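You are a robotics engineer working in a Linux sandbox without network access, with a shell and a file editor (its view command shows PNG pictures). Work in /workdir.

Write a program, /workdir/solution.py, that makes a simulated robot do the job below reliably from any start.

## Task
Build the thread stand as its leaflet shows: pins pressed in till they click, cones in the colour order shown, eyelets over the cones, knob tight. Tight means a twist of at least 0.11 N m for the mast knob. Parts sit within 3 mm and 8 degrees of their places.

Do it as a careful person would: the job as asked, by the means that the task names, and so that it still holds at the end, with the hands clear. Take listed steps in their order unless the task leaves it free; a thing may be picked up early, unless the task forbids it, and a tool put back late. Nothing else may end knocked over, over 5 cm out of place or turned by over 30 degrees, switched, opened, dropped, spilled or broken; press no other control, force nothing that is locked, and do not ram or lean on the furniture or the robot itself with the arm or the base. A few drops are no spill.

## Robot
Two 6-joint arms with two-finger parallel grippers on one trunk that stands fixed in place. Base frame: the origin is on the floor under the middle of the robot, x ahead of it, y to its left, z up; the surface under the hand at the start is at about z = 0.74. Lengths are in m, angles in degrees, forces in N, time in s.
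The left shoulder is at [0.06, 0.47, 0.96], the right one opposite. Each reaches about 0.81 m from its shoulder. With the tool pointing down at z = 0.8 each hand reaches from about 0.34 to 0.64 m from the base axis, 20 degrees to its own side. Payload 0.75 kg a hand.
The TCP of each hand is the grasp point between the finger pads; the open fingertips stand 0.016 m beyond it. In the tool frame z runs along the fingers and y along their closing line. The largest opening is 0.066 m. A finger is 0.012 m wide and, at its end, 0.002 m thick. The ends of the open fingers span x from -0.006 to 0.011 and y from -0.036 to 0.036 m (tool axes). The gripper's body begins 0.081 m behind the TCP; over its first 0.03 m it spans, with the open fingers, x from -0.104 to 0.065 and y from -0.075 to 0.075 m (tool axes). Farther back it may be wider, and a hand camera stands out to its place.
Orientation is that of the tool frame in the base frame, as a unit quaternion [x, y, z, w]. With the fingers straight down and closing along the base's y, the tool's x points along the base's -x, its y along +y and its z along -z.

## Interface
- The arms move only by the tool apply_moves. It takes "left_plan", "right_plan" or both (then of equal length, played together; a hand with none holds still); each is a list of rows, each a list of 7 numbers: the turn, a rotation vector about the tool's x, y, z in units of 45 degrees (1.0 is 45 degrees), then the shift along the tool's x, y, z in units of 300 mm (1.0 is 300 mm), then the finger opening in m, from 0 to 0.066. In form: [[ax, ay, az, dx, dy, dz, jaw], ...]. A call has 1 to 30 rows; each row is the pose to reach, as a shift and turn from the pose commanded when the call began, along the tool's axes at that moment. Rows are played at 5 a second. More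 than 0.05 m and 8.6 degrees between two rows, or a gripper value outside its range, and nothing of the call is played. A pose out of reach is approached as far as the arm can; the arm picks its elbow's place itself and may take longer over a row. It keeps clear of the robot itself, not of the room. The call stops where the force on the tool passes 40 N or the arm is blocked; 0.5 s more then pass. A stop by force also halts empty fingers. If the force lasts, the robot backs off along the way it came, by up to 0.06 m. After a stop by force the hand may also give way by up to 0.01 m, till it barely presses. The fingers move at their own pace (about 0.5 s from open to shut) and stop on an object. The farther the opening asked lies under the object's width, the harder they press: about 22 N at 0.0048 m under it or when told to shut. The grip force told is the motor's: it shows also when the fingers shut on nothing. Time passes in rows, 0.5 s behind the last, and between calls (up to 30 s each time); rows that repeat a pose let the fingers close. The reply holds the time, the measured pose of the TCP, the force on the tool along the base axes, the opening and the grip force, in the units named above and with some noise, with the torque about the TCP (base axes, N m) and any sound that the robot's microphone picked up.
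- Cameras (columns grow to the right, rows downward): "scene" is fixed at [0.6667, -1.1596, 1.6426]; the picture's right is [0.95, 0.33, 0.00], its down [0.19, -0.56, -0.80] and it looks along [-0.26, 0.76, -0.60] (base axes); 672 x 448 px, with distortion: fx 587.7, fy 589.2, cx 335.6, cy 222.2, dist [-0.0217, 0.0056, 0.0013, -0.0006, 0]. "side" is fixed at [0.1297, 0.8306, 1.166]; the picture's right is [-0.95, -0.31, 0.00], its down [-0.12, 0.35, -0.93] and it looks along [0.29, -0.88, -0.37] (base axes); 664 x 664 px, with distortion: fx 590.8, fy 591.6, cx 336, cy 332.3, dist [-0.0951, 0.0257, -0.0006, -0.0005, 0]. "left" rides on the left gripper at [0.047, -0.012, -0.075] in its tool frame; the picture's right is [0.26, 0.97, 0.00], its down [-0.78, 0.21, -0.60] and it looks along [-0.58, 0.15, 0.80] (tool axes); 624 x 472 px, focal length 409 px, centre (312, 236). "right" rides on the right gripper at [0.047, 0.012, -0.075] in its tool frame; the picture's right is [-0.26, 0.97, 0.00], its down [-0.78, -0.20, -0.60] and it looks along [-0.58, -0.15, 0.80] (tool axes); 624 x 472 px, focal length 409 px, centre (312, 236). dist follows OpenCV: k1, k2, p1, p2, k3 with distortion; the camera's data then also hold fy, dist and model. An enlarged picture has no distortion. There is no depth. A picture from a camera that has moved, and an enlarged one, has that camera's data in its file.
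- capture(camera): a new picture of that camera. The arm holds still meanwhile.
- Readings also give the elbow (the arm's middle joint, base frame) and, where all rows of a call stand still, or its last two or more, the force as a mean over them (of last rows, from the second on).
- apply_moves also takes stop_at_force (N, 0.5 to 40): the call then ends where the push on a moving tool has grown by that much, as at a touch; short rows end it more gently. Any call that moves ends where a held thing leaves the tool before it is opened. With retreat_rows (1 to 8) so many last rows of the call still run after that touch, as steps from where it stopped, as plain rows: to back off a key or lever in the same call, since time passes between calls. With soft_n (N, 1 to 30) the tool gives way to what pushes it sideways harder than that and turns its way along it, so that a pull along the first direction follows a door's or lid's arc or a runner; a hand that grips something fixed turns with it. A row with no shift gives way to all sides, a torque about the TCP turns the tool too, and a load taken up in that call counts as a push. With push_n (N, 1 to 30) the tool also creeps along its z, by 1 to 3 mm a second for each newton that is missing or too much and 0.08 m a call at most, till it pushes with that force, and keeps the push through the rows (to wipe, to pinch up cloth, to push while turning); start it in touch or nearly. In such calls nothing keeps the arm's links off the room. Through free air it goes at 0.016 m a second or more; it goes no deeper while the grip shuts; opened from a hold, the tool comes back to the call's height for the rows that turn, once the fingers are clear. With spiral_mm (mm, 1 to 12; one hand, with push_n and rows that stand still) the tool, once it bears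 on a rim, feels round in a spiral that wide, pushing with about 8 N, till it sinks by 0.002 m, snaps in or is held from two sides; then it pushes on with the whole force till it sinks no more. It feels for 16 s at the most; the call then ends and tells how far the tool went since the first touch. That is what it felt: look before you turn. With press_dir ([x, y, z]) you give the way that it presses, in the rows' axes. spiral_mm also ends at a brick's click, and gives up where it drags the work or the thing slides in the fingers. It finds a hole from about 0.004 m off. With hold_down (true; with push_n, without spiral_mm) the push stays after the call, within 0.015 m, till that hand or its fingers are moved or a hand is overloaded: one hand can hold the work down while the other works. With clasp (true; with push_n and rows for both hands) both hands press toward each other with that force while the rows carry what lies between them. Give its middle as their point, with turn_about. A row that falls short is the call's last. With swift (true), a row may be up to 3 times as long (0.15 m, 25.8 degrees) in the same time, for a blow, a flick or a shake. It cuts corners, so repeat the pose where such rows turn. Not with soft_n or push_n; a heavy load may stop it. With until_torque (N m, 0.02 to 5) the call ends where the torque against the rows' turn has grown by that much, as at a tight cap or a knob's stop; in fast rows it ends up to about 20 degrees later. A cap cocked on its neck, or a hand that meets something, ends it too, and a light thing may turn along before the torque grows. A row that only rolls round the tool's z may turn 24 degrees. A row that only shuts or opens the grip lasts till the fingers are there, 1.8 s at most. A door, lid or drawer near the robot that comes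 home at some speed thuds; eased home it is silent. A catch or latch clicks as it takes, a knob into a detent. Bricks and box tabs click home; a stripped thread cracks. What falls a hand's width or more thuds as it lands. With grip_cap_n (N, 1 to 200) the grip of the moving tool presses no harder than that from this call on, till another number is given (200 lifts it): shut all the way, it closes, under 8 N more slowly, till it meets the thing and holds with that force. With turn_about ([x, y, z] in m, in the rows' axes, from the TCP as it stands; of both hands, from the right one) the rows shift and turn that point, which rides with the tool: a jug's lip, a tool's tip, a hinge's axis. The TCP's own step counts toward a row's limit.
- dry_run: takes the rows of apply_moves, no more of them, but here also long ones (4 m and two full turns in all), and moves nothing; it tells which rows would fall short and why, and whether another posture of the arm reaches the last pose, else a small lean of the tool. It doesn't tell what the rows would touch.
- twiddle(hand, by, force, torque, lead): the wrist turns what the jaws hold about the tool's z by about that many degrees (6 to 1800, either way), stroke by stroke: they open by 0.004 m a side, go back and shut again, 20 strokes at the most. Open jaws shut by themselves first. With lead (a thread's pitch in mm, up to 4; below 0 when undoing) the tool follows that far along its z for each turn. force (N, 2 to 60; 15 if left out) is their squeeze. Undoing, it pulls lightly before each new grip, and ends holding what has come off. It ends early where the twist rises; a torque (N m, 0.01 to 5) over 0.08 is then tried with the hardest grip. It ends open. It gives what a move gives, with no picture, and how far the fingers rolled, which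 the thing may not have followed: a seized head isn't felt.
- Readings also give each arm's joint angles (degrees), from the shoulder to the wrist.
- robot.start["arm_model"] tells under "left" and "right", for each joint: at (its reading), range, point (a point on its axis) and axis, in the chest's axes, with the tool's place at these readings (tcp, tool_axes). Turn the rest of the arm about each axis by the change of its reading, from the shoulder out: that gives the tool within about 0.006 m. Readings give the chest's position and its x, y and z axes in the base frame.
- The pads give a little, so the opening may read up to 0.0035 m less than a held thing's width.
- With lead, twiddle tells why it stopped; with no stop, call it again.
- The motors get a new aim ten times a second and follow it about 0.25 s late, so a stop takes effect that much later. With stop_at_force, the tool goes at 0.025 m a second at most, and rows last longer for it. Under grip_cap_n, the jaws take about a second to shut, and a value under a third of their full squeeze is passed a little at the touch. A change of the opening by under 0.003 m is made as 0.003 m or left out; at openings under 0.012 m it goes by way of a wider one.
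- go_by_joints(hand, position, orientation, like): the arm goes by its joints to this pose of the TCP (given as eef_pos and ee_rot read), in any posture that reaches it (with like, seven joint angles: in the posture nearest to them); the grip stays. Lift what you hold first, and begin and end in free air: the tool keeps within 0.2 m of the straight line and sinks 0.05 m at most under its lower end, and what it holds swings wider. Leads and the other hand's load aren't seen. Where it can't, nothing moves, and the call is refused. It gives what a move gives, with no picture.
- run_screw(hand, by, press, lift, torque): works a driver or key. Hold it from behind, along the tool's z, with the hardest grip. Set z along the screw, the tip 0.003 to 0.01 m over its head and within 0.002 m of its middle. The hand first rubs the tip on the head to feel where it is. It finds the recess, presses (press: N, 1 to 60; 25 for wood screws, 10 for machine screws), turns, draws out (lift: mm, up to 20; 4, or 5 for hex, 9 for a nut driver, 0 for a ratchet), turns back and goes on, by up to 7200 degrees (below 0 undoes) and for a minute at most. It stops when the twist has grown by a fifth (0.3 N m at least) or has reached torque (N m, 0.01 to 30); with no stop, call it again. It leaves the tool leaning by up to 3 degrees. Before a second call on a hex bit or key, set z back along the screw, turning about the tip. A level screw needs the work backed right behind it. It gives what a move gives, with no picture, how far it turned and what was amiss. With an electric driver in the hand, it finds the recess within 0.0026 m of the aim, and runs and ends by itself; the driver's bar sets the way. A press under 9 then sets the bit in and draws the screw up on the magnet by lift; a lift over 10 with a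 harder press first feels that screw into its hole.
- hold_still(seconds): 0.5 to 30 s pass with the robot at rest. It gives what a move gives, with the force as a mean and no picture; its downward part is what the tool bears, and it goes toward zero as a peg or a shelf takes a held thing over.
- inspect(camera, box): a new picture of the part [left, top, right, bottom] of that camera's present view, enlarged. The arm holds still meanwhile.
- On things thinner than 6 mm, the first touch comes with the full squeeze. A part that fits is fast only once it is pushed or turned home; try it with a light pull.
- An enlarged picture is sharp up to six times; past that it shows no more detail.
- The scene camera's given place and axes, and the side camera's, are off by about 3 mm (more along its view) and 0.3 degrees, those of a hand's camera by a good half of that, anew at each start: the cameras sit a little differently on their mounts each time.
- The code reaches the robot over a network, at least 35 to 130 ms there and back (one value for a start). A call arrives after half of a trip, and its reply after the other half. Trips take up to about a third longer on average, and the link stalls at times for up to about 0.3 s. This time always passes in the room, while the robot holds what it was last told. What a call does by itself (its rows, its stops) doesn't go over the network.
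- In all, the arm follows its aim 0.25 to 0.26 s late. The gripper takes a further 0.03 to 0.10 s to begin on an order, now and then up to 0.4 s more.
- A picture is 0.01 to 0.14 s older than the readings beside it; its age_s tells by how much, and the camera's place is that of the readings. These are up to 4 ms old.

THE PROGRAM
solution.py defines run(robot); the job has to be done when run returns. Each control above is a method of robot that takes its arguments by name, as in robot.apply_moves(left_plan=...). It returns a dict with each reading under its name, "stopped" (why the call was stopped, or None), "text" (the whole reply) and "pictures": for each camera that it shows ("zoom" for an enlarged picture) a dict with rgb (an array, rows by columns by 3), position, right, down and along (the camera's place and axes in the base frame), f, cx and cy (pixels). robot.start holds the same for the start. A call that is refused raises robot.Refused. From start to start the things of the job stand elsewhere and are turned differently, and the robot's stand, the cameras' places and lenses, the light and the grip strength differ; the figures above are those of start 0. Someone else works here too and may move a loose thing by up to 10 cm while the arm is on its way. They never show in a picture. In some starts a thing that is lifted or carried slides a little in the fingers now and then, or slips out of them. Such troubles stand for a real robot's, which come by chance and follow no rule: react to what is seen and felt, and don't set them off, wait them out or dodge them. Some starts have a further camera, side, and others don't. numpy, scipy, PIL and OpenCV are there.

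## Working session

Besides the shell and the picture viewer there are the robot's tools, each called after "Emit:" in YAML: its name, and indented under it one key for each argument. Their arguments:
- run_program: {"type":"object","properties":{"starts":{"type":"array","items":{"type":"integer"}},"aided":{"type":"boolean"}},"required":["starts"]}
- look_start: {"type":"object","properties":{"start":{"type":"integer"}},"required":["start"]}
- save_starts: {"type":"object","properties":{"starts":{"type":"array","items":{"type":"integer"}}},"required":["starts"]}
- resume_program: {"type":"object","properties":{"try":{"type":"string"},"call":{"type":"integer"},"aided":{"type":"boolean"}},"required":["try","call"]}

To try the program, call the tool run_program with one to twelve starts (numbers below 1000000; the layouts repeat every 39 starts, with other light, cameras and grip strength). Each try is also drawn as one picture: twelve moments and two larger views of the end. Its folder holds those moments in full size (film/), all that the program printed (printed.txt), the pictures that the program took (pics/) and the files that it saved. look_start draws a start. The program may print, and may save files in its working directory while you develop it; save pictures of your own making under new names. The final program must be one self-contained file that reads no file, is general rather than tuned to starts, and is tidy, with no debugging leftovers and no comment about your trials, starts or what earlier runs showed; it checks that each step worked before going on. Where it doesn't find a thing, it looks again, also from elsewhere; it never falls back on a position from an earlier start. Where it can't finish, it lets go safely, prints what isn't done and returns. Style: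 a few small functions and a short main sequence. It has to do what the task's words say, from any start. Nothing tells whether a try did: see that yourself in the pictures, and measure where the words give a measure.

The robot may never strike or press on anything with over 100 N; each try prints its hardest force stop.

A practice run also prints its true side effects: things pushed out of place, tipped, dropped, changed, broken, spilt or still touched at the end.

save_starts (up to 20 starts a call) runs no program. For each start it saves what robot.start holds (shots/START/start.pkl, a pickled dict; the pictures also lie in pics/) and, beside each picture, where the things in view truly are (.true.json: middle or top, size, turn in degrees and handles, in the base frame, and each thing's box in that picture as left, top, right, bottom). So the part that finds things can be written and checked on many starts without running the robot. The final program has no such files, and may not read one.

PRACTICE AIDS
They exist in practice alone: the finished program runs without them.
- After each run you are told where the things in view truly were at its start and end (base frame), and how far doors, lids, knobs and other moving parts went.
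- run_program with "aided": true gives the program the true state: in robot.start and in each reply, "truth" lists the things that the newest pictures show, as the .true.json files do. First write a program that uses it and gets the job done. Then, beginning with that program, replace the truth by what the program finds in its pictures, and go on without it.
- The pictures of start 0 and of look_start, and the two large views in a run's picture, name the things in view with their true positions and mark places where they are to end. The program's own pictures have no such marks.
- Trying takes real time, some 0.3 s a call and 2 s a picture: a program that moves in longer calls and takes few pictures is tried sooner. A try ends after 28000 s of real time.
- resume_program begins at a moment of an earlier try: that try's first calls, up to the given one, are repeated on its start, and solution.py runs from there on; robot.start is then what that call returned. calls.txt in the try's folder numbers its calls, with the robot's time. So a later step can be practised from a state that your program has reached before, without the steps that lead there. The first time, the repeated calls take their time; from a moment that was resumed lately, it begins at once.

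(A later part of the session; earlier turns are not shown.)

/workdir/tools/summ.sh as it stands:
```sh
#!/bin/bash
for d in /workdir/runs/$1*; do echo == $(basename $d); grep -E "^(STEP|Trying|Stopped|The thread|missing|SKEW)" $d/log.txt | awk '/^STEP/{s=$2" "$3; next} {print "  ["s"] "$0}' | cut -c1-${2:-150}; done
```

Emit:
run_program:
  starts: [124,137,101,115,116,106,123,127,132,134,135,138]
  aided: false

```text
start 124: the program ran to its end; ended at 1912 s after 1011 calls; force stops 0; side effects: none; picture: runs/056_start124/film.png
truly, at the start (base frame, m): felt pad middle [0.239, 0.015, 0.744], turned -68.0 degrees; cone holder middle [0.247, -0.3, 0.759], turned 125.0 degrees; overlock cone middle [0.646, 0.386, 0.795], turned -31.0 degrees; felt pad middle [0.346, -0.186, 0.744], turned -101.0 degrees; cone holder middle [0.346, -0.344, 0.759], turned 74.0 degrees; overlock cone middle [0.455, 0.364, 0.795], turned 148.0 degrees; felt pad middle [0.648, -0.225, 0.744], turned -47.0 degrees; cone holder middle [0.229, -0.388, 0.759], turned 124.0 degrees; overlock cone middle [0.306, 0.517, 0.795], turned 161.0 degrees; felt pad middle [0.309, -0.427, 0.744], turned 163.0 degrees; cone holder middle [0.272, -0.16, 0.759], turned -87.0 degrees; overlock cone middle [0.377, 0.272, 0.795], turned -88.0 degrees; mast middle [0.478, -0.421, 0.856], turned -82.0 degrees; guide bar middle [0.268, 0.234, 0.746], turned -83.0 degrees; wound bobbin middle [0.512, -0.098, 0.745], turned 39.0 degrees; spool pin middle [0.449, -0.223, 0.795], turned -82.0 degrees
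truly, at the end (base frame, m): felt pad middle [0.392, 0.078, 0.766], turned 32.0 degrees; cone holder middle [0.392, 0.165, 0.788], turned 49.0 degrees; overlock cone middle [0.391, 0.165, 0.825], turned -155.0 degrees; felt pad middle [0.392, -0.008, 0.766], turned 20.0 degrees; cone holder middle [0.392, -0.008, 0.788], turned -138.0 degrees; overlock cone middle [0.393, 0.078, 0.825], turned -14.0 degrees; felt pad middle [0.392, 0.164, 0.766], turned -42.0 degrees; cone holder middle [0.392, -0.094, 0.788], turned 18.0 degrees; overlock cone middle [0.392, -0.008, 0.825], turned 11.0 degrees; felt pad middle [0.392, -0.094, 0.766], turned 86.0 degrees; cone holder middle [0.392, 0.078, 0.788], turned 170.0 degrees; overlock cone middle [0.393, -0.094, 0.825], turned -12.0 degrees; mast middle [0.452, 0.035, 0.856], turned -91.0 degrees; guide bar middle [0.423, 0.035, 0.95], turned -91.0 degrees; wound bobbin middle [0.451, -0.094, 0.767], turned 38.0 degrees; spool pin middle [0.392, 0.164, 0.795], turned 48.0 degrees

start 137: the program ran to its end; ended at 2328 s after 1266 calls; force stops 0; side effects: none; picture: runs/056_start137/film.png
truly, at the start (base frame, m): felt pad middle [0.41, -0.283, 0.744], turned -92.0 degrees; cone holder middle [0.767, -0.268, 0.759], turned 111.0 degrees; overlock cone middle [0.552, 0.244, 0.795], turned -130.0 degrees; felt pad middle [0.676, -0.363, 0.744], turned -172.0 degrees; cone holder middle [0.407, -0.409, 0.759], turned 38.0 degrees; overlock cone middle [0.466, 0.348, 0.795], turned 148.0 degrees; felt pad middle [0.336, -0.199, 0.744], turned -2.0 degrees; cone holder middle [0.312, -0.46, 0.759], turned -59.0 degrees; overlock cone middle [0.594, 0.343, 0.795], turned -33.0 degrees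; felt pad middle [0.45, -0.499, 0.744], turned 172.0 degrees; cone holder middle [0.37, -0.097, 0.759], turned 94.0 degrees; overlock cone middle [0.445, 0.223, 0.795], turned -86.0 degrees; mast middle [0.586, -0.467, 0.856], turned -85.0 degrees; guide bar middle [0.334, 0.28, 0.746], turned -95.0 degrees; wound bobbin middle [0.316, -0.033, 0.745], turned -100.0 degrees; spool pin middle [0.568, -0.268, 0.795], turned -85.0 degrees
truly, at the end (base frame, m): felt pad middle [0.488, 0.027, 0.766], turned 25.0 degrees; cone holder middle [0.486, -0.146, 0.788], turned 45.0 degrees; overlock cone middle [0.49, 0.113, 0.825], turned -140.0 degrees; felt pad middle [0.485, -0.146, 0.766], turned -169.0 degrees; cone holder middle [0.488, 0.026, 0.788], turned 178.0 degrees; overlock cone middle [0.489, 0.026, 0.825], turned 8.0 degrees; felt pad middle [0.487, -0.059, 0.766], turned 95.0 degrees; cone holder middle [0.49, 0.112, 0.788], turned 109.0 degrees; overlock cone middle [0.488, -0.06, 0.825], turned 3.0 degrees; felt pad middle [0.489, 0.112, 0.766], turned 136.0 degrees; cone holder middle [0.487, -0.06, 0.788], turned 168.0 degrees; overlock cone middle [0.485, -0.147, 0.825], turned -39.0 degrees; mast middle [0.548, -0.018, 0.856], turned 90.0 degrees; guide bar middle [0.518, -0.016, 0.95], turned -92.0 degrees; wound bobbin middle [0.545, -0.147, 0.767], turned -17.0 degrees; spool pin middle [0.49, 0.112, 0.795], turned -3.0 degrees

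start 101: the program ran to its end; ended at 2097 s after 1076 calls; force stops 0; side effects: none; picture: runs/056_start101/film.png
truly, at the start (base frame, m): felt pad middle [0.373, -0.184, 0.744], turned 85.0 degrees; cone holder middle [0.716, -0.19, 0.759], turned 39.0 degrees; overlock cone middle [0.402, 0.547, 0.795], turned -3.0 degrees; felt pad middle [0.34, -0.097, 0.744], turned 5.0 degrees; cone holder middle [0.32, -0.339, 0.759], turned 96.0 degrees; overlock cone middle [0.491, 0.499, 0.795], turned 116.0 degrees; felt pad middle [0.442, -0.394, 0.744], turned 66.0 degrees; cone holder middle [0.756, -0.271, 0.759], turned -73.0 degrees; overlock cone middle [0.755, 0.347, 0.795], turned -95.0 degrees; felt pad middle [0.41, -0.279, 0.744], turned 173.0 degrees; cone holder middle [0.352, -0.022, 0.759], turned 68.0 degrees; overlock cone middle [0.467, 0.387, 0.795], turned 80.0 degrees; mast middle [0.545, -0.378, 0.856], turned -91.0 degrees; guide bar middle [0.356, 0.349, 0.746], turned 89.0 degrees; wound bobbin middle [0.628, 0.04, 0.745], turned -83.0 degrees; spool pin middle [0.547, -0.178, 0.795], turned -91.0 degrees
truly, at the end (base frame, m): felt pad middle [0.492, 0.042, 0.766], turned -10.0 degrees; cone holder middle [0.493, 0.214, 0.788], turned -180.0 degrees; overlock cone middle [0.493, 0.214, 0.825], turned -153.0 degrees; felt pad middle [0.492, 0.128, 0.766], turned 19.0 degrees; cone holder middle [0.493, 0.042, 0.788], turned 17.0 degrees; overlock cone middle [0.491, 0.127, 0.825], turned -62.0 degrees; felt pad middle [0.492, -0.044, 0.766], turned -159.0 degrees; cone holder middle [0.493, -0.044, 0.788], turned 19.0 degrees; overlock cone middle [0.493, 0.042, 0.825], turned -78.0 degrees; felt pad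 middle [0.493, 0.214, 0.766], turned -169.0 degrees; cone holder middle [0.492, 0.128, 0.788], turned 55.0 degrees; overlock cone middle [0.493, -0.043, 0.825], turned -68.0 degrees; mast middle [0.552, 0.085, 0.856], turned 88.0 degrees; guide bar middle [0.523, 0.085, 0.95], turned -91.0 degrees; wound bobbin middle [0.552, -0.044, 0.767], turned 166.0 degrees; spool pin middle [0.492, 0.214, 0.796], turned 50.0 degrees

start 115: the program ran to its end; ended at 2062 s after 1091 calls; force stops 0; side effects: none; picture: runs/056_start115/film.png
truly, at the start (base frame, m): felt pad middle [0.339, -0.063, 0.744], turned -8.0 degrees; cone holder middle [0.753, -0.25, 0.759], turned 122.0 degrees; overlock cone middle [0.594, 0.376, 0.795], turned 83.0 degrees; felt pad middle [0.496, -0.253, 0.744], turned -99.0 degrees; cone holder middle [0.315, -0.354, 0.759], turned -42.0 degrees; overlock cone middle [0.461, 0.504, 0.795], turned -117.0 degrees; felt pad middle [0.479, -0.146, 0.744], turned -4.0 degrees; cone holder middle [0.383, -0.213, 0.759], turned -37.0 degrees; overlock cone middle [0.699, 0.422, 0.795], turned 75.0 degrees; felt pad middle [0.428, -0.366, 0.744], turned 177.0 degrees; cone holder middle [0.339, 0.121, 0.759], turned -51.0 degrees; overlock cone middle [0.51, 0.39, 0.795], turned -7.0 degrees; mast middle [0.585, -0.34, 0.856], turned -90.0 degrees; guide bar middle [0.34, 0.4, 0.746], turned -88.0 degrees; wound bobbin middle [0.348, 0.043, 0.745], turned 66.0 degrees; spool pin middle [0.585, -0.14, 0.795], turned -90.0 degrees
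truly, at the end (base frame, m): felt pad middle [0.491, 0.127, 0.766], turned -8.0 degrees; cone holder middle [0.492, -0.044, 0.788], turned -151.0 degrees; overlock cone middle [0.492, 0.214, 0.825], turned 57.0 degrees; felt pad middle [0.491, -0.044, 0.766], turned 5.0 degrees; cone holder middle [0.491, 0.213, 0.788], turned 97.0 degrees; overlock cone middle [0.493, 0.128, 0.825], turned 64.0 degrees; felt pad middle [0.491, 0.213, 0.766], turned 22.0 degrees; cone holder middle [0.491, 0.042, 0.788], turned 76.0 degrees; overlock cone middle [0.491, 0.042, 0.825], turned 39.0 degrees; felt pad middle [0.491, 0.042, 0.766], turned -51.0 degrees; cone holder middle [0.492, 0.127, 0.788], turned -145.0 degrees; overlock cone middle [0.492, -0.043, 0.825], turned -141.0 degrees; mast middle [0.551, 0.085, 0.856], turned 87.0 degrees; guide bar middle [0.522, 0.085, 0.95], turned -91.0 degrees; wound bobbin middle [0.551, -0.045, 0.767], turned 31.0 degrees; spool pin middle [0.491, 0.214, 0.795], turned 69.0 degrees

start 116: the program ran to its end; ended at 1779 s after 1039 calls; force stops 0; side effects: none; picture: runs/056_start116/film.png
truly, at the start (base frame, m): felt pad middle [0.4, 0.017, 0.744], turned -89.0 degrees; cone holder middle [0.719, -0.279, 0.759], turned 14.0 degrees; overlock cone middle [0.615, 0.403, 0.795], turned -161.0 degrees; felt pad middle [0.473, -0.161, 0.744], turned -77.0 degrees; cone holder middle [0.727, -0.366, 0.759], turned 116.0 degrees; overlock cone middle [0.543, 0.549, 0.795], turned 49.0 degrees; felt pad middle [0.36, -0.205, 0.744], turned 13.0 degrees; cone holder middle [0.401, -0.079, 0.759], turned -177.0 degrees; overlock cone middle [0.639, 0.502, 0.795], turned 9.0 degrees; felt pad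 middle [0.443, -0.323, 0.744], turned -148.0 degrees; cone holder middle [0.428, 0.097, 0.759], turned 163.0 degrees; overlock cone middle [0.773, 0.373, 0.795], turned 146.0 degrees; mast middle [0.579, -0.324, 0.856], turned -93.0 degrees; guide bar middle [0.376, 0.355, 0.746], turned -89.0 degrees; wound bobbin middle [0.517, 0.318, 0.745], turned 47.0 degrees; spool pin middle [0.591, -0.124, 0.795], turned -93.0 degrees
truly, at the end (base frame, m): felt pad middle [0.542, 0.128, 0.766], turned -41.0 degrees; cone holder middle [0.543, 0.214, 0.788], turned 51.0 degrees; overlock cone middle [0.543, 0.214, 0.825], turned -176.0 degrees; felt pad middle [0.542, 0.214, 0.766], turned -19.0 degrees; cone holder middle [0.542, -0.044, 0.788], turned 150.0 degrees; overlock cone middle [0.541, 0.129, 0.825], turned 77.0 degrees; felt pad middle [0.542, 0.042, 0.766], turned 130.0 degrees; cone holder middle [0.542, 0.042, 0.788], turned -158.0 degrees; overlock cone middle [0.542, 0.042, 0.825], turned 1.0 degrees; felt pad middle [0.542, -0.044, 0.766], turned -30.0 degrees; cone holder middle [0.542, 0.128, 0.788], turned -131.0 degrees; overlock cone middle [0.543, -0.044, 0.825], turned 90.0 degrees; mast middle [0.602, 0.085, 0.856], turned 180.0 degrees; guide bar middle [0.372, 0.004, 0.746], turned -90.0 degrees; wound bobbin middle [0.602, -0.044, 0.767], turned 7.0 degrees; spool pin middle [0.542, 0.214, 0.795], turned -72.0 degrees

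start 106: the program ran to its end; ended at 2276 s after 1223 calls; force stops 0; side effects: none; picture: runs/056_start106/film.png
truly, at the start (base frame, m): felt pad middle [0.368, 0.09, 0.744], turned 92.0 degrees; cone holder middle [0.508, -0.41, 0.759], turned 2.0 degrees; overlock cone middle [0.725, 0.335, 0.795], turned -154.0 degrees; felt pad middle [0.52, -0.236, 0.744], turned -92.0 degrees; cone holder middle [0.457, -0.305, 0.759], turned -87.0 degrees; overlock cone middle [0.55, 0.491, 0.795], turned -16.0 degrees; felt pad middle [0.377, -0.096, 0.744], turned 127.0 degrees; cone holder middle [0.511, -0.143, 0.759], turned -7.0 degrees; overlock cone middle [0.598, 0.33, 0.795], turned -63.0 degrees; felt pad middle [0.399, -0.217, 0.744], turned 180.0 degrees; cone holder middle [0.529, -0.346, 0.759], turned 108.0 degrees; overlock cone middle [0.491, 0.375, 0.795], turned -93.0 degrees; mast middle [0.632, -0.379, 0.856], turned -91.0 degrees; guide bar middle [0.401, 0.379, 0.746], turned -90.0 degrees; wound bobbin middle [0.448, -0.057, 0.745], turned -42.0 degrees; spool pin middle [0.637, -0.179, 0.795], turned -91.0 degrees
truly, at the end (base frame, m): felt pad middle [0.54, 0.127, 0.766], turned 163.0 degrees; cone holder middle [0.541, 0.042, 0.788], turned -55.0 degrees; overlock cone middle [0.541, 0.213, 0.825], turned 153.0 degrees; felt pad middle [0.541, -0.045, 0.766], turned -11.0 degrees; cone holder middle [0.541, 0.127, 0.788], turned 27.0 degrees; overlock cone middle [0.541, 0.126, 0.825], turned 33.0 degrees; felt pad middle [0.541, 0.041, 0.766], turned 132.0 degrees; cone holder middle [0.541, 0.213, 0.788], turned 37.0 degrees; overlock cone middle [0.541, 0.042, 0.825], turned -44.0 degrees; felt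 pad middle [0.541, 0.213, 0.766], turned -32.0 degrees; cone holder middle [0.541, -0.045, 0.788], turned -136.0 degrees; overlock cone middle [0.542, -0.044, 0.825], turned 131.0 degrees; mast middle [0.601, 0.084, 0.856], turned -180.0 degrees; guide bar middle [0.572, 0.084, 0.95], turned -90.0 degrees; wound bobbin middle [0.6, -0.045, 0.767], turned 44.0 degrees; spool pin middle [0.541, 0.213, 0.795], turned -71.0 degrees

start 123: the program ran to its end; ended at 1027 s after 569 calls; force stops 0; side effects: none; picture: runs/056_start123/film.png
truly, at the start (base frame, m): felt pad middle [0.428, -0.239, 0.744], turned -164.0 degrees; cone holder middle [0.687, -0.345, 0.759], turned -135.0 degrees; overlock cone middle [0.672, 0.353, 0.795], turned -84.0 degrees; felt pad middle [0.416, -0.334, 0.744], turned 117.0 degrees; cone holder middle [0.357, -0.427, 0.759], turned -134.0 degrees; overlock cone middle [0.531, 0.279, 0.795], turned -3.0 degrees; felt pad middle [0.295, -0.171, 0.744], turned 0.0 degrees; cone holder middle [0.279, -0.365, 0.759], turned 81.0 degrees; overlock cone middle [0.628, 0.476, 0.795], turned 86.0 degrees; felt pad middle [0.272, -0.286, 0.744], turned 21.0 degrees; cone holder middle [0.342, -0.1, 0.759], turned 172.0 degrees; overlock cone middle [0.283, 0.048, 0.795], turned 84.0 degrees; mast middle [0.535, -0.39, 0.856], turned -90.0 degrees; guide bar middle [0.35, 0.378, 0.746], turned -71.0 degrees; wound bobbin middle [0.358, 0.113, 0.745], turned -63.0 degrees; spool pin middle [0.535, -0.19, 0.795], turned -90.0 degrees
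truly, at the end (base frame, m): felt pad middle [0.442, 0.079, 0.766], turned -54.0 degrees; cone holder middle [0.687, -0.345, 0.759], turned -135.0 degrees; overlock cone middle [0.672, 0.353, 0.795], turned -84.0 degrees; felt pad middle [0.441, -0.008, 0.766], turned -109.0 degrees; cone holder middle [0.357, -0.427, 0.759], turned -134.0 degrees; overlock cone middle [0.531, 0.279, 0.795], turned -3.0 degrees; felt pad middle [0.442, 0.167, 0.846], turned -37.0 degrees; cone holder middle [0.279, -0.365, 0.759], turned 81.0 degrees; overlock cone middle [0.628, 0.476, 0.795], turned 86.0 degrees; felt pad middle [0.272, -0.286, 0.744], turned 21.0 degrees; cone holder middle [0.342, -0.1, 0.759], turned 172.0 degrees; overlock cone middle [0.283, 0.048, 0.795], turned 84.0 degrees; mast middle [0.533, -0.391, 0.856], turned -89.0 degrees; guide bar middle [0.35, 0.378, 0.746], turned -71.0 degrees; wound bobbin middle [0.358, 0.113, 0.745], turned -63.0 degrees; spool pin middle [0.442, 0.164, 0.796], turned 21.0 degrees

start 127: the program ran to its end; ended at 2772 s after 1501 calls; force stops 0; side effects: none; picture: runs/056_start127/film.png
truly, at the start (base frame, m): felt pad middle [0.684, -0.279, 0.744], turned -134.0 degrees; cone holder middle [0.466, -0.294, 0.759], turned 62.0 degrees; overlock cone middle [0.553, 0.258, 0.795], turned -169.0 degrees; felt pad middle [0.371, -0.455, 0.744], turned 16.0 degrees; cone holder middle [0.466, -0.406, 0.759], turned -169.0 degrees; overlock cone middle [0.476, 0.357, 0.795], turned 147.0 degrees; felt pad middle [0.33, -0.052, 0.744], turned -168.0 degrees; cone holder middle [0.317, -0.334, 0.759], turned 15.0 degrees; overlock cone middle [0.595, 0.367, 0.795], turned 156.0 degrees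; felt pad middle [0.738, -0.42, 0.744], turned -80.0 degrees; cone holder middle [0.338, 0.029, 0.759], turned 161.0 degrees; overlock cone middle [0.452, 0.236, 0.795], turned -76.0 degrees; mast middle [0.585, -0.44, 0.856], turned -90.0 degrees; guide bar middle [0.337, 0.253, 0.746], turned -99.0 degrees; wound bobbin middle [0.303, -0.24, 0.745], turned -156.0 degrees; spool pin middle [0.585, -0.24, 0.795], turned -90.0 degrees
truly, at the end (base frame, m): felt pad middle [0.492, -0.144, 0.766], turned -137.0 degrees; cone holder middle [0.491, -0.058, 0.788], turned -170.0 degrees; overlock cone middle [0.494, 0.114, 0.825], turned 172.0 degrees; felt pad middle [0.491, -0.058, 0.766], turned 177.0 degrees; cone holder middle [0.492, 0.114, 0.788], turned -11.0 degrees; overlock cone middle [0.49, 0.029, 0.825], turned 9.0 degrees; felt pad middle [0.491, 0.028, 0.766], turned -129.0 degrees; cone holder middle [0.492, -0.144, 0.788], turned 134.0 degrees; overlock cone middle [0.491, -0.059, 0.825], turned -177.0 degrees; felt pad middle [0.492, 0.114, 0.766], turned -3.0 degrees; cone holder middle [0.491, 0.028, 0.788], turned -120.0 degrees; overlock cone middle [0.492, -0.145, 0.825], turned -26.0 degrees; mast middle [0.555, 0.067, 0.786], turned 166.0 degrees; guide bar middle [0.591, 0.151, 0.827], turned -46.0 degrees; wound bobbin middle [0.551, -0.144, 0.767], turned -57.0 degrees; spool pin middle [0.492, 0.114, 0.795], turned -4.0 degrees

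start 132: the program ran to its end; ended at 2098 s after 1096 calls; force stops 0; side effects: none; picture: runs/056_start132/film.png
truly, at the start (base frame, m): felt pad middle [0.429, -0.423, 0.744], turned -80.0 degrees; cone holder middle [0.377, -0.188, 0.759], turned 130.0 degrees; overlock cone middle [0.338, 0.138, 0.795], turned -107.0 degrees; felt pad middle [0.719, -0.268, 0.744], turned 75.0 degrees; cone holder middle [0.435, -0.312, 0.759], turned -107.0 degrees; overlock cone middle [0.45, 0.294, 0.795], turned -171.0 degrees; felt pad middle [0.288, -0.129, 0.744], turned -74.0 degrees; cone holder middle [0.288, -0.407, 0.759], turned 79.0 degrees; overlock cone middle [0.61, 0.359, 0.795], turned -163.0 degrees; felt pad middle [0.301, -0.277, 0.744], turned 164.0 degrees; cone holder middle [0.356, -0.349, 0.759], turned 174.0 degrees; overlock cone middle [0.334, -0.021, 0.795], turned -68.0 degrees; mast middle [0.533, -0.387, 0.856], turned -87.0 degrees; guide bar middle [0.404, 0.482, 0.746], turned -162.0 degrees; wound bobbin middle [0.305, 0.247, 0.745], turned 9.0 degrees; spool pin middle [0.523, -0.187, 0.795], turned -87.0 degrees
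truly, at the end (base frame, m): felt pad middle [0.441, 0.078, 0.766], turned -126.0 degrees; cone holder middle [0.442, 0.078, 0.788], turned 41.0 degrees; overlock cone middle [0.443, 0.164, 0.825], turned 9.0 degrees; felt pad middle [0.442, -0.094, 0.766], turned -177.0 degrees; cone holder middle [0.442, -0.008, 0.788], turned 20.0 degrees; overlock cone middle [0.442, 0.079, 0.825], turned 44.0 degrees; felt pad middle [0.442, -0.008, 0.766], turned -168.0 degrees; overlock cone middle [0.442, -0.007, 0.825], turned 176.0 degrees; felt pad middle [0.442, 0.164, 0.766], turned -32.0 degrees; cone holder middle [0.442, 0.164, 0.788], turned 116.0 degrees; overlock cone middle [0.443, -0.093, 0.825], turned -83.0 degrees; mast middle [0.502, 0.035, 0.856], turned -87.0 degrees; guide bar middle [0.473, 0.035, 0.95], turned -91.0 degrees; wound bobbin middle [0.502, -0.094, 0.767], turned -100.0 degrees; spool pin middle [0.442, 0.164, 0.795], turned 29.0 degrees; spool pin middle [0.442, 0.078, 0.795], turned 16.0 degrees

start 134: the program ran to its end; ended at 1986 s after 1059 calls; force stops 0; side effects: none; picture: runs/056_start134/film.png
truly, at the start (base frame, m): felt pad middle [0.269, -0.224, 0.744], turned -8.0 degrees; cone holder middle [0.453, -0.381, 0.759], turned 164.0 degrees; overlock cone middle [0.519, 0.431, 0.795], turned -16.0 degrees; felt pad middle [0.419, -0.298, 0.744], turned -154.0 degrees; cone holder middle [0.309, -0.33, 0.759], turned -109.0 degrees; overlock cone middle [0.449, 0.535, 0.795], turned 165.0 degrees; felt pad middle [0.43, -0.149, 0.744], turned -19.0 degrees; cone holder middle [0.279, -0.409, 0.759], turned -127.0 degrees; overlock cone middle [0.667, 0.471, 0.795], turned 39.0 degrees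; felt pad middle [0.372, -0.404, 0.744], turned 3.0 degrees; cone holder middle [0.303, -0.119, 0.759], turned -150.0 degrees; overlock cone middle [0.424, 0.34, 0.795], turned 143.0 degrees; mast middle [0.535, -0.34, 0.856], turned -90.0 degrees; guide bar middle [0.285, 0.284, 0.746], turned -82.0 degrees; wound bobbin middle [0.352, -0.062, 0.745], turned 0.0 degrees; spool pin middle [0.535, -0.14, 0.795], turned -90.0 degrees
truly, at the end (base frame, m): felt pad middle [0.442, 0.042, 0.766], turned -108.0 degrees; cone holder middle [0.442, 0.042, 0.788], turned 105.0 degrees; overlock cone middle [0.443, 0.215, 0.825], turned -61.0 degrees; felt pad middle [0.443, 0.128, 0.766], turned -16.0 degrees; cone holder middle [0.442, 0.215, 0.788], turned -76.0 degrees; overlock cone middle [0.443, 0.127, 0.825], turned -19.0 degrees; felt pad middle [0.441, 0.214, 0.766], turned 86.0 degrees; cone holder middle [0.441, -0.044, 0.788], turned 17.0 degrees; overlock cone middle [0.442, 0.042, 0.825], turned 5.0 degrees; felt pad middle [0.442, -0.044, 0.766], turned 156.0 degrees; cone holder middle [0.442, 0.128, 0.788], turned 169.0 degrees; overlock cone middle [0.441, -0.044, 0.825], turned -145.0 degrees; mast middle [0.502, 0.085, 0.856], turned -91.0 degrees; guide bar middle [0.473, 0.086, 0.95], turned -91.0 degrees; wound bobbin middle [0.502, -0.045, 0.767], turned 3.0 degrees; spool pin middle [0.442, 0.214, 0.795], turned -82.0 degrees

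start 135: the program ran to its end; ended at 2146 s after 1122 calls; force stops 0; side effects: none; picture: runs/056_start135/film.png
truly, at the start (base frame, m): felt pad middle [0.487, -0.247, 0.744], turned -90.0 degrees; cone holder middle [0.322, -0.256, 0.759], turned -173.0 degrees; overlock cone middle [0.538, 0.268, 0.795], turned 73.0 degrees; felt pad middle [0.705, -0.296, 0.744], turned -110.0 degrees; cone holder middle [0.347, -0.408, 0.759], turned -69.0 degrees; overlock cone middle [0.725, 0.332, 0.795], turned -14.0 degrees; felt pad middle [0.337, -0.186, 0.744], turned -87.0 degrees; cone holder middle [0.356, -0.321, 0.759], turned 156.0 degrees; overlock cone middle [0.62, 0.365, 0.795], turned -165.0 degrees; felt pad middle [0.455, -0.412, 0.744], turned -132.0 degrees; cone holder middle [0.338, -0.104, 0.759], turned 85.0 degrees; overlock cone middle [0.427, 0.374, 0.795], turned 145.0 degrees; mast middle [0.585, -0.44, 0.856], turned -90.0 degrees; guide bar middle [0.359, 0.176, 0.746], turned -89.0 degrees; wound bobbin middle [0.418, -0.041, 0.745], turned 29.0 degrees; spool pin middle [0.585, -0.24, 0.795], turned -90.0 degrees
truly, at the end (base frame, m): felt pad middle [0.492, 0.114, 0.766], turned -115.0 degrees; cone holder middle [0.492, -0.058, 0.788], turned -65.0 degrees; overlock cone middle [0.493, 0.114, 0.825], turned 59.0 degrees; felt pad middle [0.491, -0.144, 0.766], turned -147.0 degrees; cone holder middle [0.492, -0.144, 0.788], turned 78.0 degrees; overlock cone middle [0.491, 0.029, 0.825], turned -32.0 degrees; felt pad middle [0.492, -0.058, 0.766], turned 8.0 degrees; cone holder middle [0.492, 0.114, 0.788], turned -62.0 degrees; overlock cone middle [0.493, -0.058, 0.825], turned -157.0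 degrees; felt pad middle [0.492, 0.028, 0.766], turned 12.0 degrees; cone holder middle [0.492, 0.029, 0.788], turned 102.0 degrees; overlock cone middle [0.492, -0.144, 0.825], turned 177.0 degrees; mast middle [0.552, -0.015, 0.856], turned -179.0 degrees; guide bar middle [0.523, -0.014, 0.95], turned -91.0 degrees; wound bobbin middle [0.551, -0.144, 0.767], turned 36.0 degrees; spool pin middle [0.492, 0.114, 0.795], turned 0.0 degrees

start 138: the program ran to its end; ended at 1131 s after 661 calls; force stops 0; side effects: none; picture: runs/056_start138/film.png
truly, at the start (base frame, m): felt pad middle [0.419, -0.215, 0.744], turned -8.0 degrees; cone holder middle [0.267, -0.374, 0.759], turned 101.0 degrees; overlock cone middle [0.535, 0.307, 0.795], turned 21.0 degrees; felt pad middle [0.406, -0.296, 0.744], turned 172.0 degrees; cone holder middle [0.704, -0.332, 0.759], turned -141.0 degrees; overlock cone middle [0.387, 0.502, 0.795], turned -129.0 degrees; felt pad middle [0.266, -0.103, 0.744], turned 159.0 degrees; cone holder middle [0.365, -0.392, 0.759], turned -146.0 degrees; overlock cone middle [0.41, 0.271, 0.795], turned 141.0 degrees; felt pad middle [0.319, -0.213, 0.744], turned -15.0 degrees; cone holder middle [0.312, -0.008, 0.759], turned 166.0 degrees; overlock cone middle [0.436, 0.401, 0.795], turned -56.0 degrees; mast middle [0.536, -0.378, 0.856], turned -88.0 degrees; guide bar middle [0.28, 0.303, 0.746], turned -93.0 degrees; wound bobbin middle [0.333, 0.045, 0.745], turned 93.0 degrees; spool pin middle [0.53, -0.178, 0.795], turned -88.0 degrees
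truly, at the end (base frame, m): felt pad middle [0.419, -0.215, 0.744], turned -8.0 degrees; cone holder middle [0.267, -0.374, 0.759], turned 101.0 degrees; overlock cone middle [0.535, 0.307, 0.795], turned 21.0 degrees; felt pad middle [0.406, -0.296, 0.744], turned 172.0 degrees; cone holder middle [0.704, -0.332, 0.759], turned -141.0 degrees; overlock cone middle [0.387, 0.502, 0.795], turned -129.0 degrees; felt pad middle [0.434, 0.068, 0.79], turned -7.0 degrees; cone holder middle [0.365, -0.392, 0.759], turned -146.0 degrees; overlock cone middle [0.41, 0.271, 0.795], turned 141.0 degrees; felt pad middle [0.319, -0.213, 0.744], turned -15.0 degrees; cone holder middle [0.312, -0.008, 0.759], turned 166.0 degrees; overlock cone middle [0.436, 0.401, 0.795], turned -56.0 degrees; mast middle [0.533, -0.379, 0.856], turned -88.0 degrees; guide bar middle [0.28, 0.303, 0.746], turned -93.0 degrees; wound bobbin middle [0.333, 0.045, 0.745], turned 93.0 degrees; spool pin middle [0.442, 0.164, 0.795], turned 19.0 degrees
```

```bash
cd /workdir && tools/summ.sh 056
```

```text
== 056_start101
  [10 cone] Trying again: the cone holder is not where it was thought to be.
  [tighten cpu] SKEW -0.7594570150207692 h 1.422842527329891
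  [end cpu] The thread stand is built.
== 056_start106
  [3 pin] Trying again: the pin slipped out.
  [tighten cpu] SKEW -0.3840243225876881 h 1.1279883333155567
  [end cpu] The thread stand is built.
== 056_start115
  [9 cone] Trying again: the cone holder is not where it was thought to be.
  [tighten cpu] SKEW -0.8861330965427406 h 1.5006474233950655
  [end cpu] The thread stand is built.
== 056_start116
  [19 guide] Trying FAILED STEP the guide bar is not in its place
  [19 guide] Stopped: the guide bar is not in its place. Not done: guide bar, knob, tightening the knob
== 056_start123
  [7 felt] Trying again: the felt pad slipped out.
  [7 felt] Trying FAILED STEP the felt pad is lost
  [7 felt] Stopped: the felt pad is lost. Not done: mast, felt pad, felt pad, cone holder, cone holder, cone holder, cone holder, pink cone, red cone,
== 056_start124
  [7 felt] Trying again: the felt pad is not where it was thought to be.
  [tighten cpu] Trying again: (injected by the test harness).
  [tighten cpu] SKEW -0.7939805031642031 h 1.678728733109665
  [end cpu] The thread stand is built.
== 056_start127
  [20 knob] Trying again: the mast has moved.
  [20 knob] Trying again: the mast has moved.
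  [20 knob] Trying again: the mast has moved.
  [20 knob] Trying again: the mast has moved.
  [20 knob] Trying again: the mast has moved.
  [20 knob] Trying again: the mast has moved.
  [20 knob] Trying again: the mast has moved.
  [20 knob] Trying again: the mast has moved.
  [20 knob] Trying again: the mast has moved.
  [20 knob] Trying again: the mast has moved.
  [20 knob] Trying FAILED STEP the knob is not in its place
  [20 knob] Stopped: the knob is not in its place. Not done: knob, tightening the knob
== 056_start132
  [tighten cpu] SKEW -1.8420302694944637 h -0.6946462347054876
  [end cpu] The thread stand is built.
== 056_start134
  [18 purple] Trying again: the purple cone slipped out.
  [tighten cpu] SKEW -0.3587812731130465 h 0.32847948288210205
  [end cpu] The thread stand is built.
== 056_start135
  [12 cone] Trying again: the cone holder is not where it was thought to be.
  [tighten cpu] SKEW -0.8129075458451803 h 0.11740607262152025
  [end cpu] The thread stand is built.
== 056_start137
  [8 felt] Trying again: the right hand does not get to its place.
  [14 bobbin] Trying again: the right hand does not get to its place.
  [tighten cpu] Trying again: (injected by the test harness).
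  [tighten cpu] SKEW -0.8816678661273303 h 1.3381679529612711
  [end cpu] The thread stand is built.
== 056_start138
  [5 felt] Trying again: the left hand does not get to its place.
  [5 felt] Trying again: the felt pad is not where it was thought to be.
  [5 felt] Trying FAILED STEP the felt pad is lost
  [5 felt] Stopped: the felt pad is lost. Not done: mast, felt pad, felt pad, felt pad, felt pad, cone holder, cone holder, cone holder, cone holder, 
```

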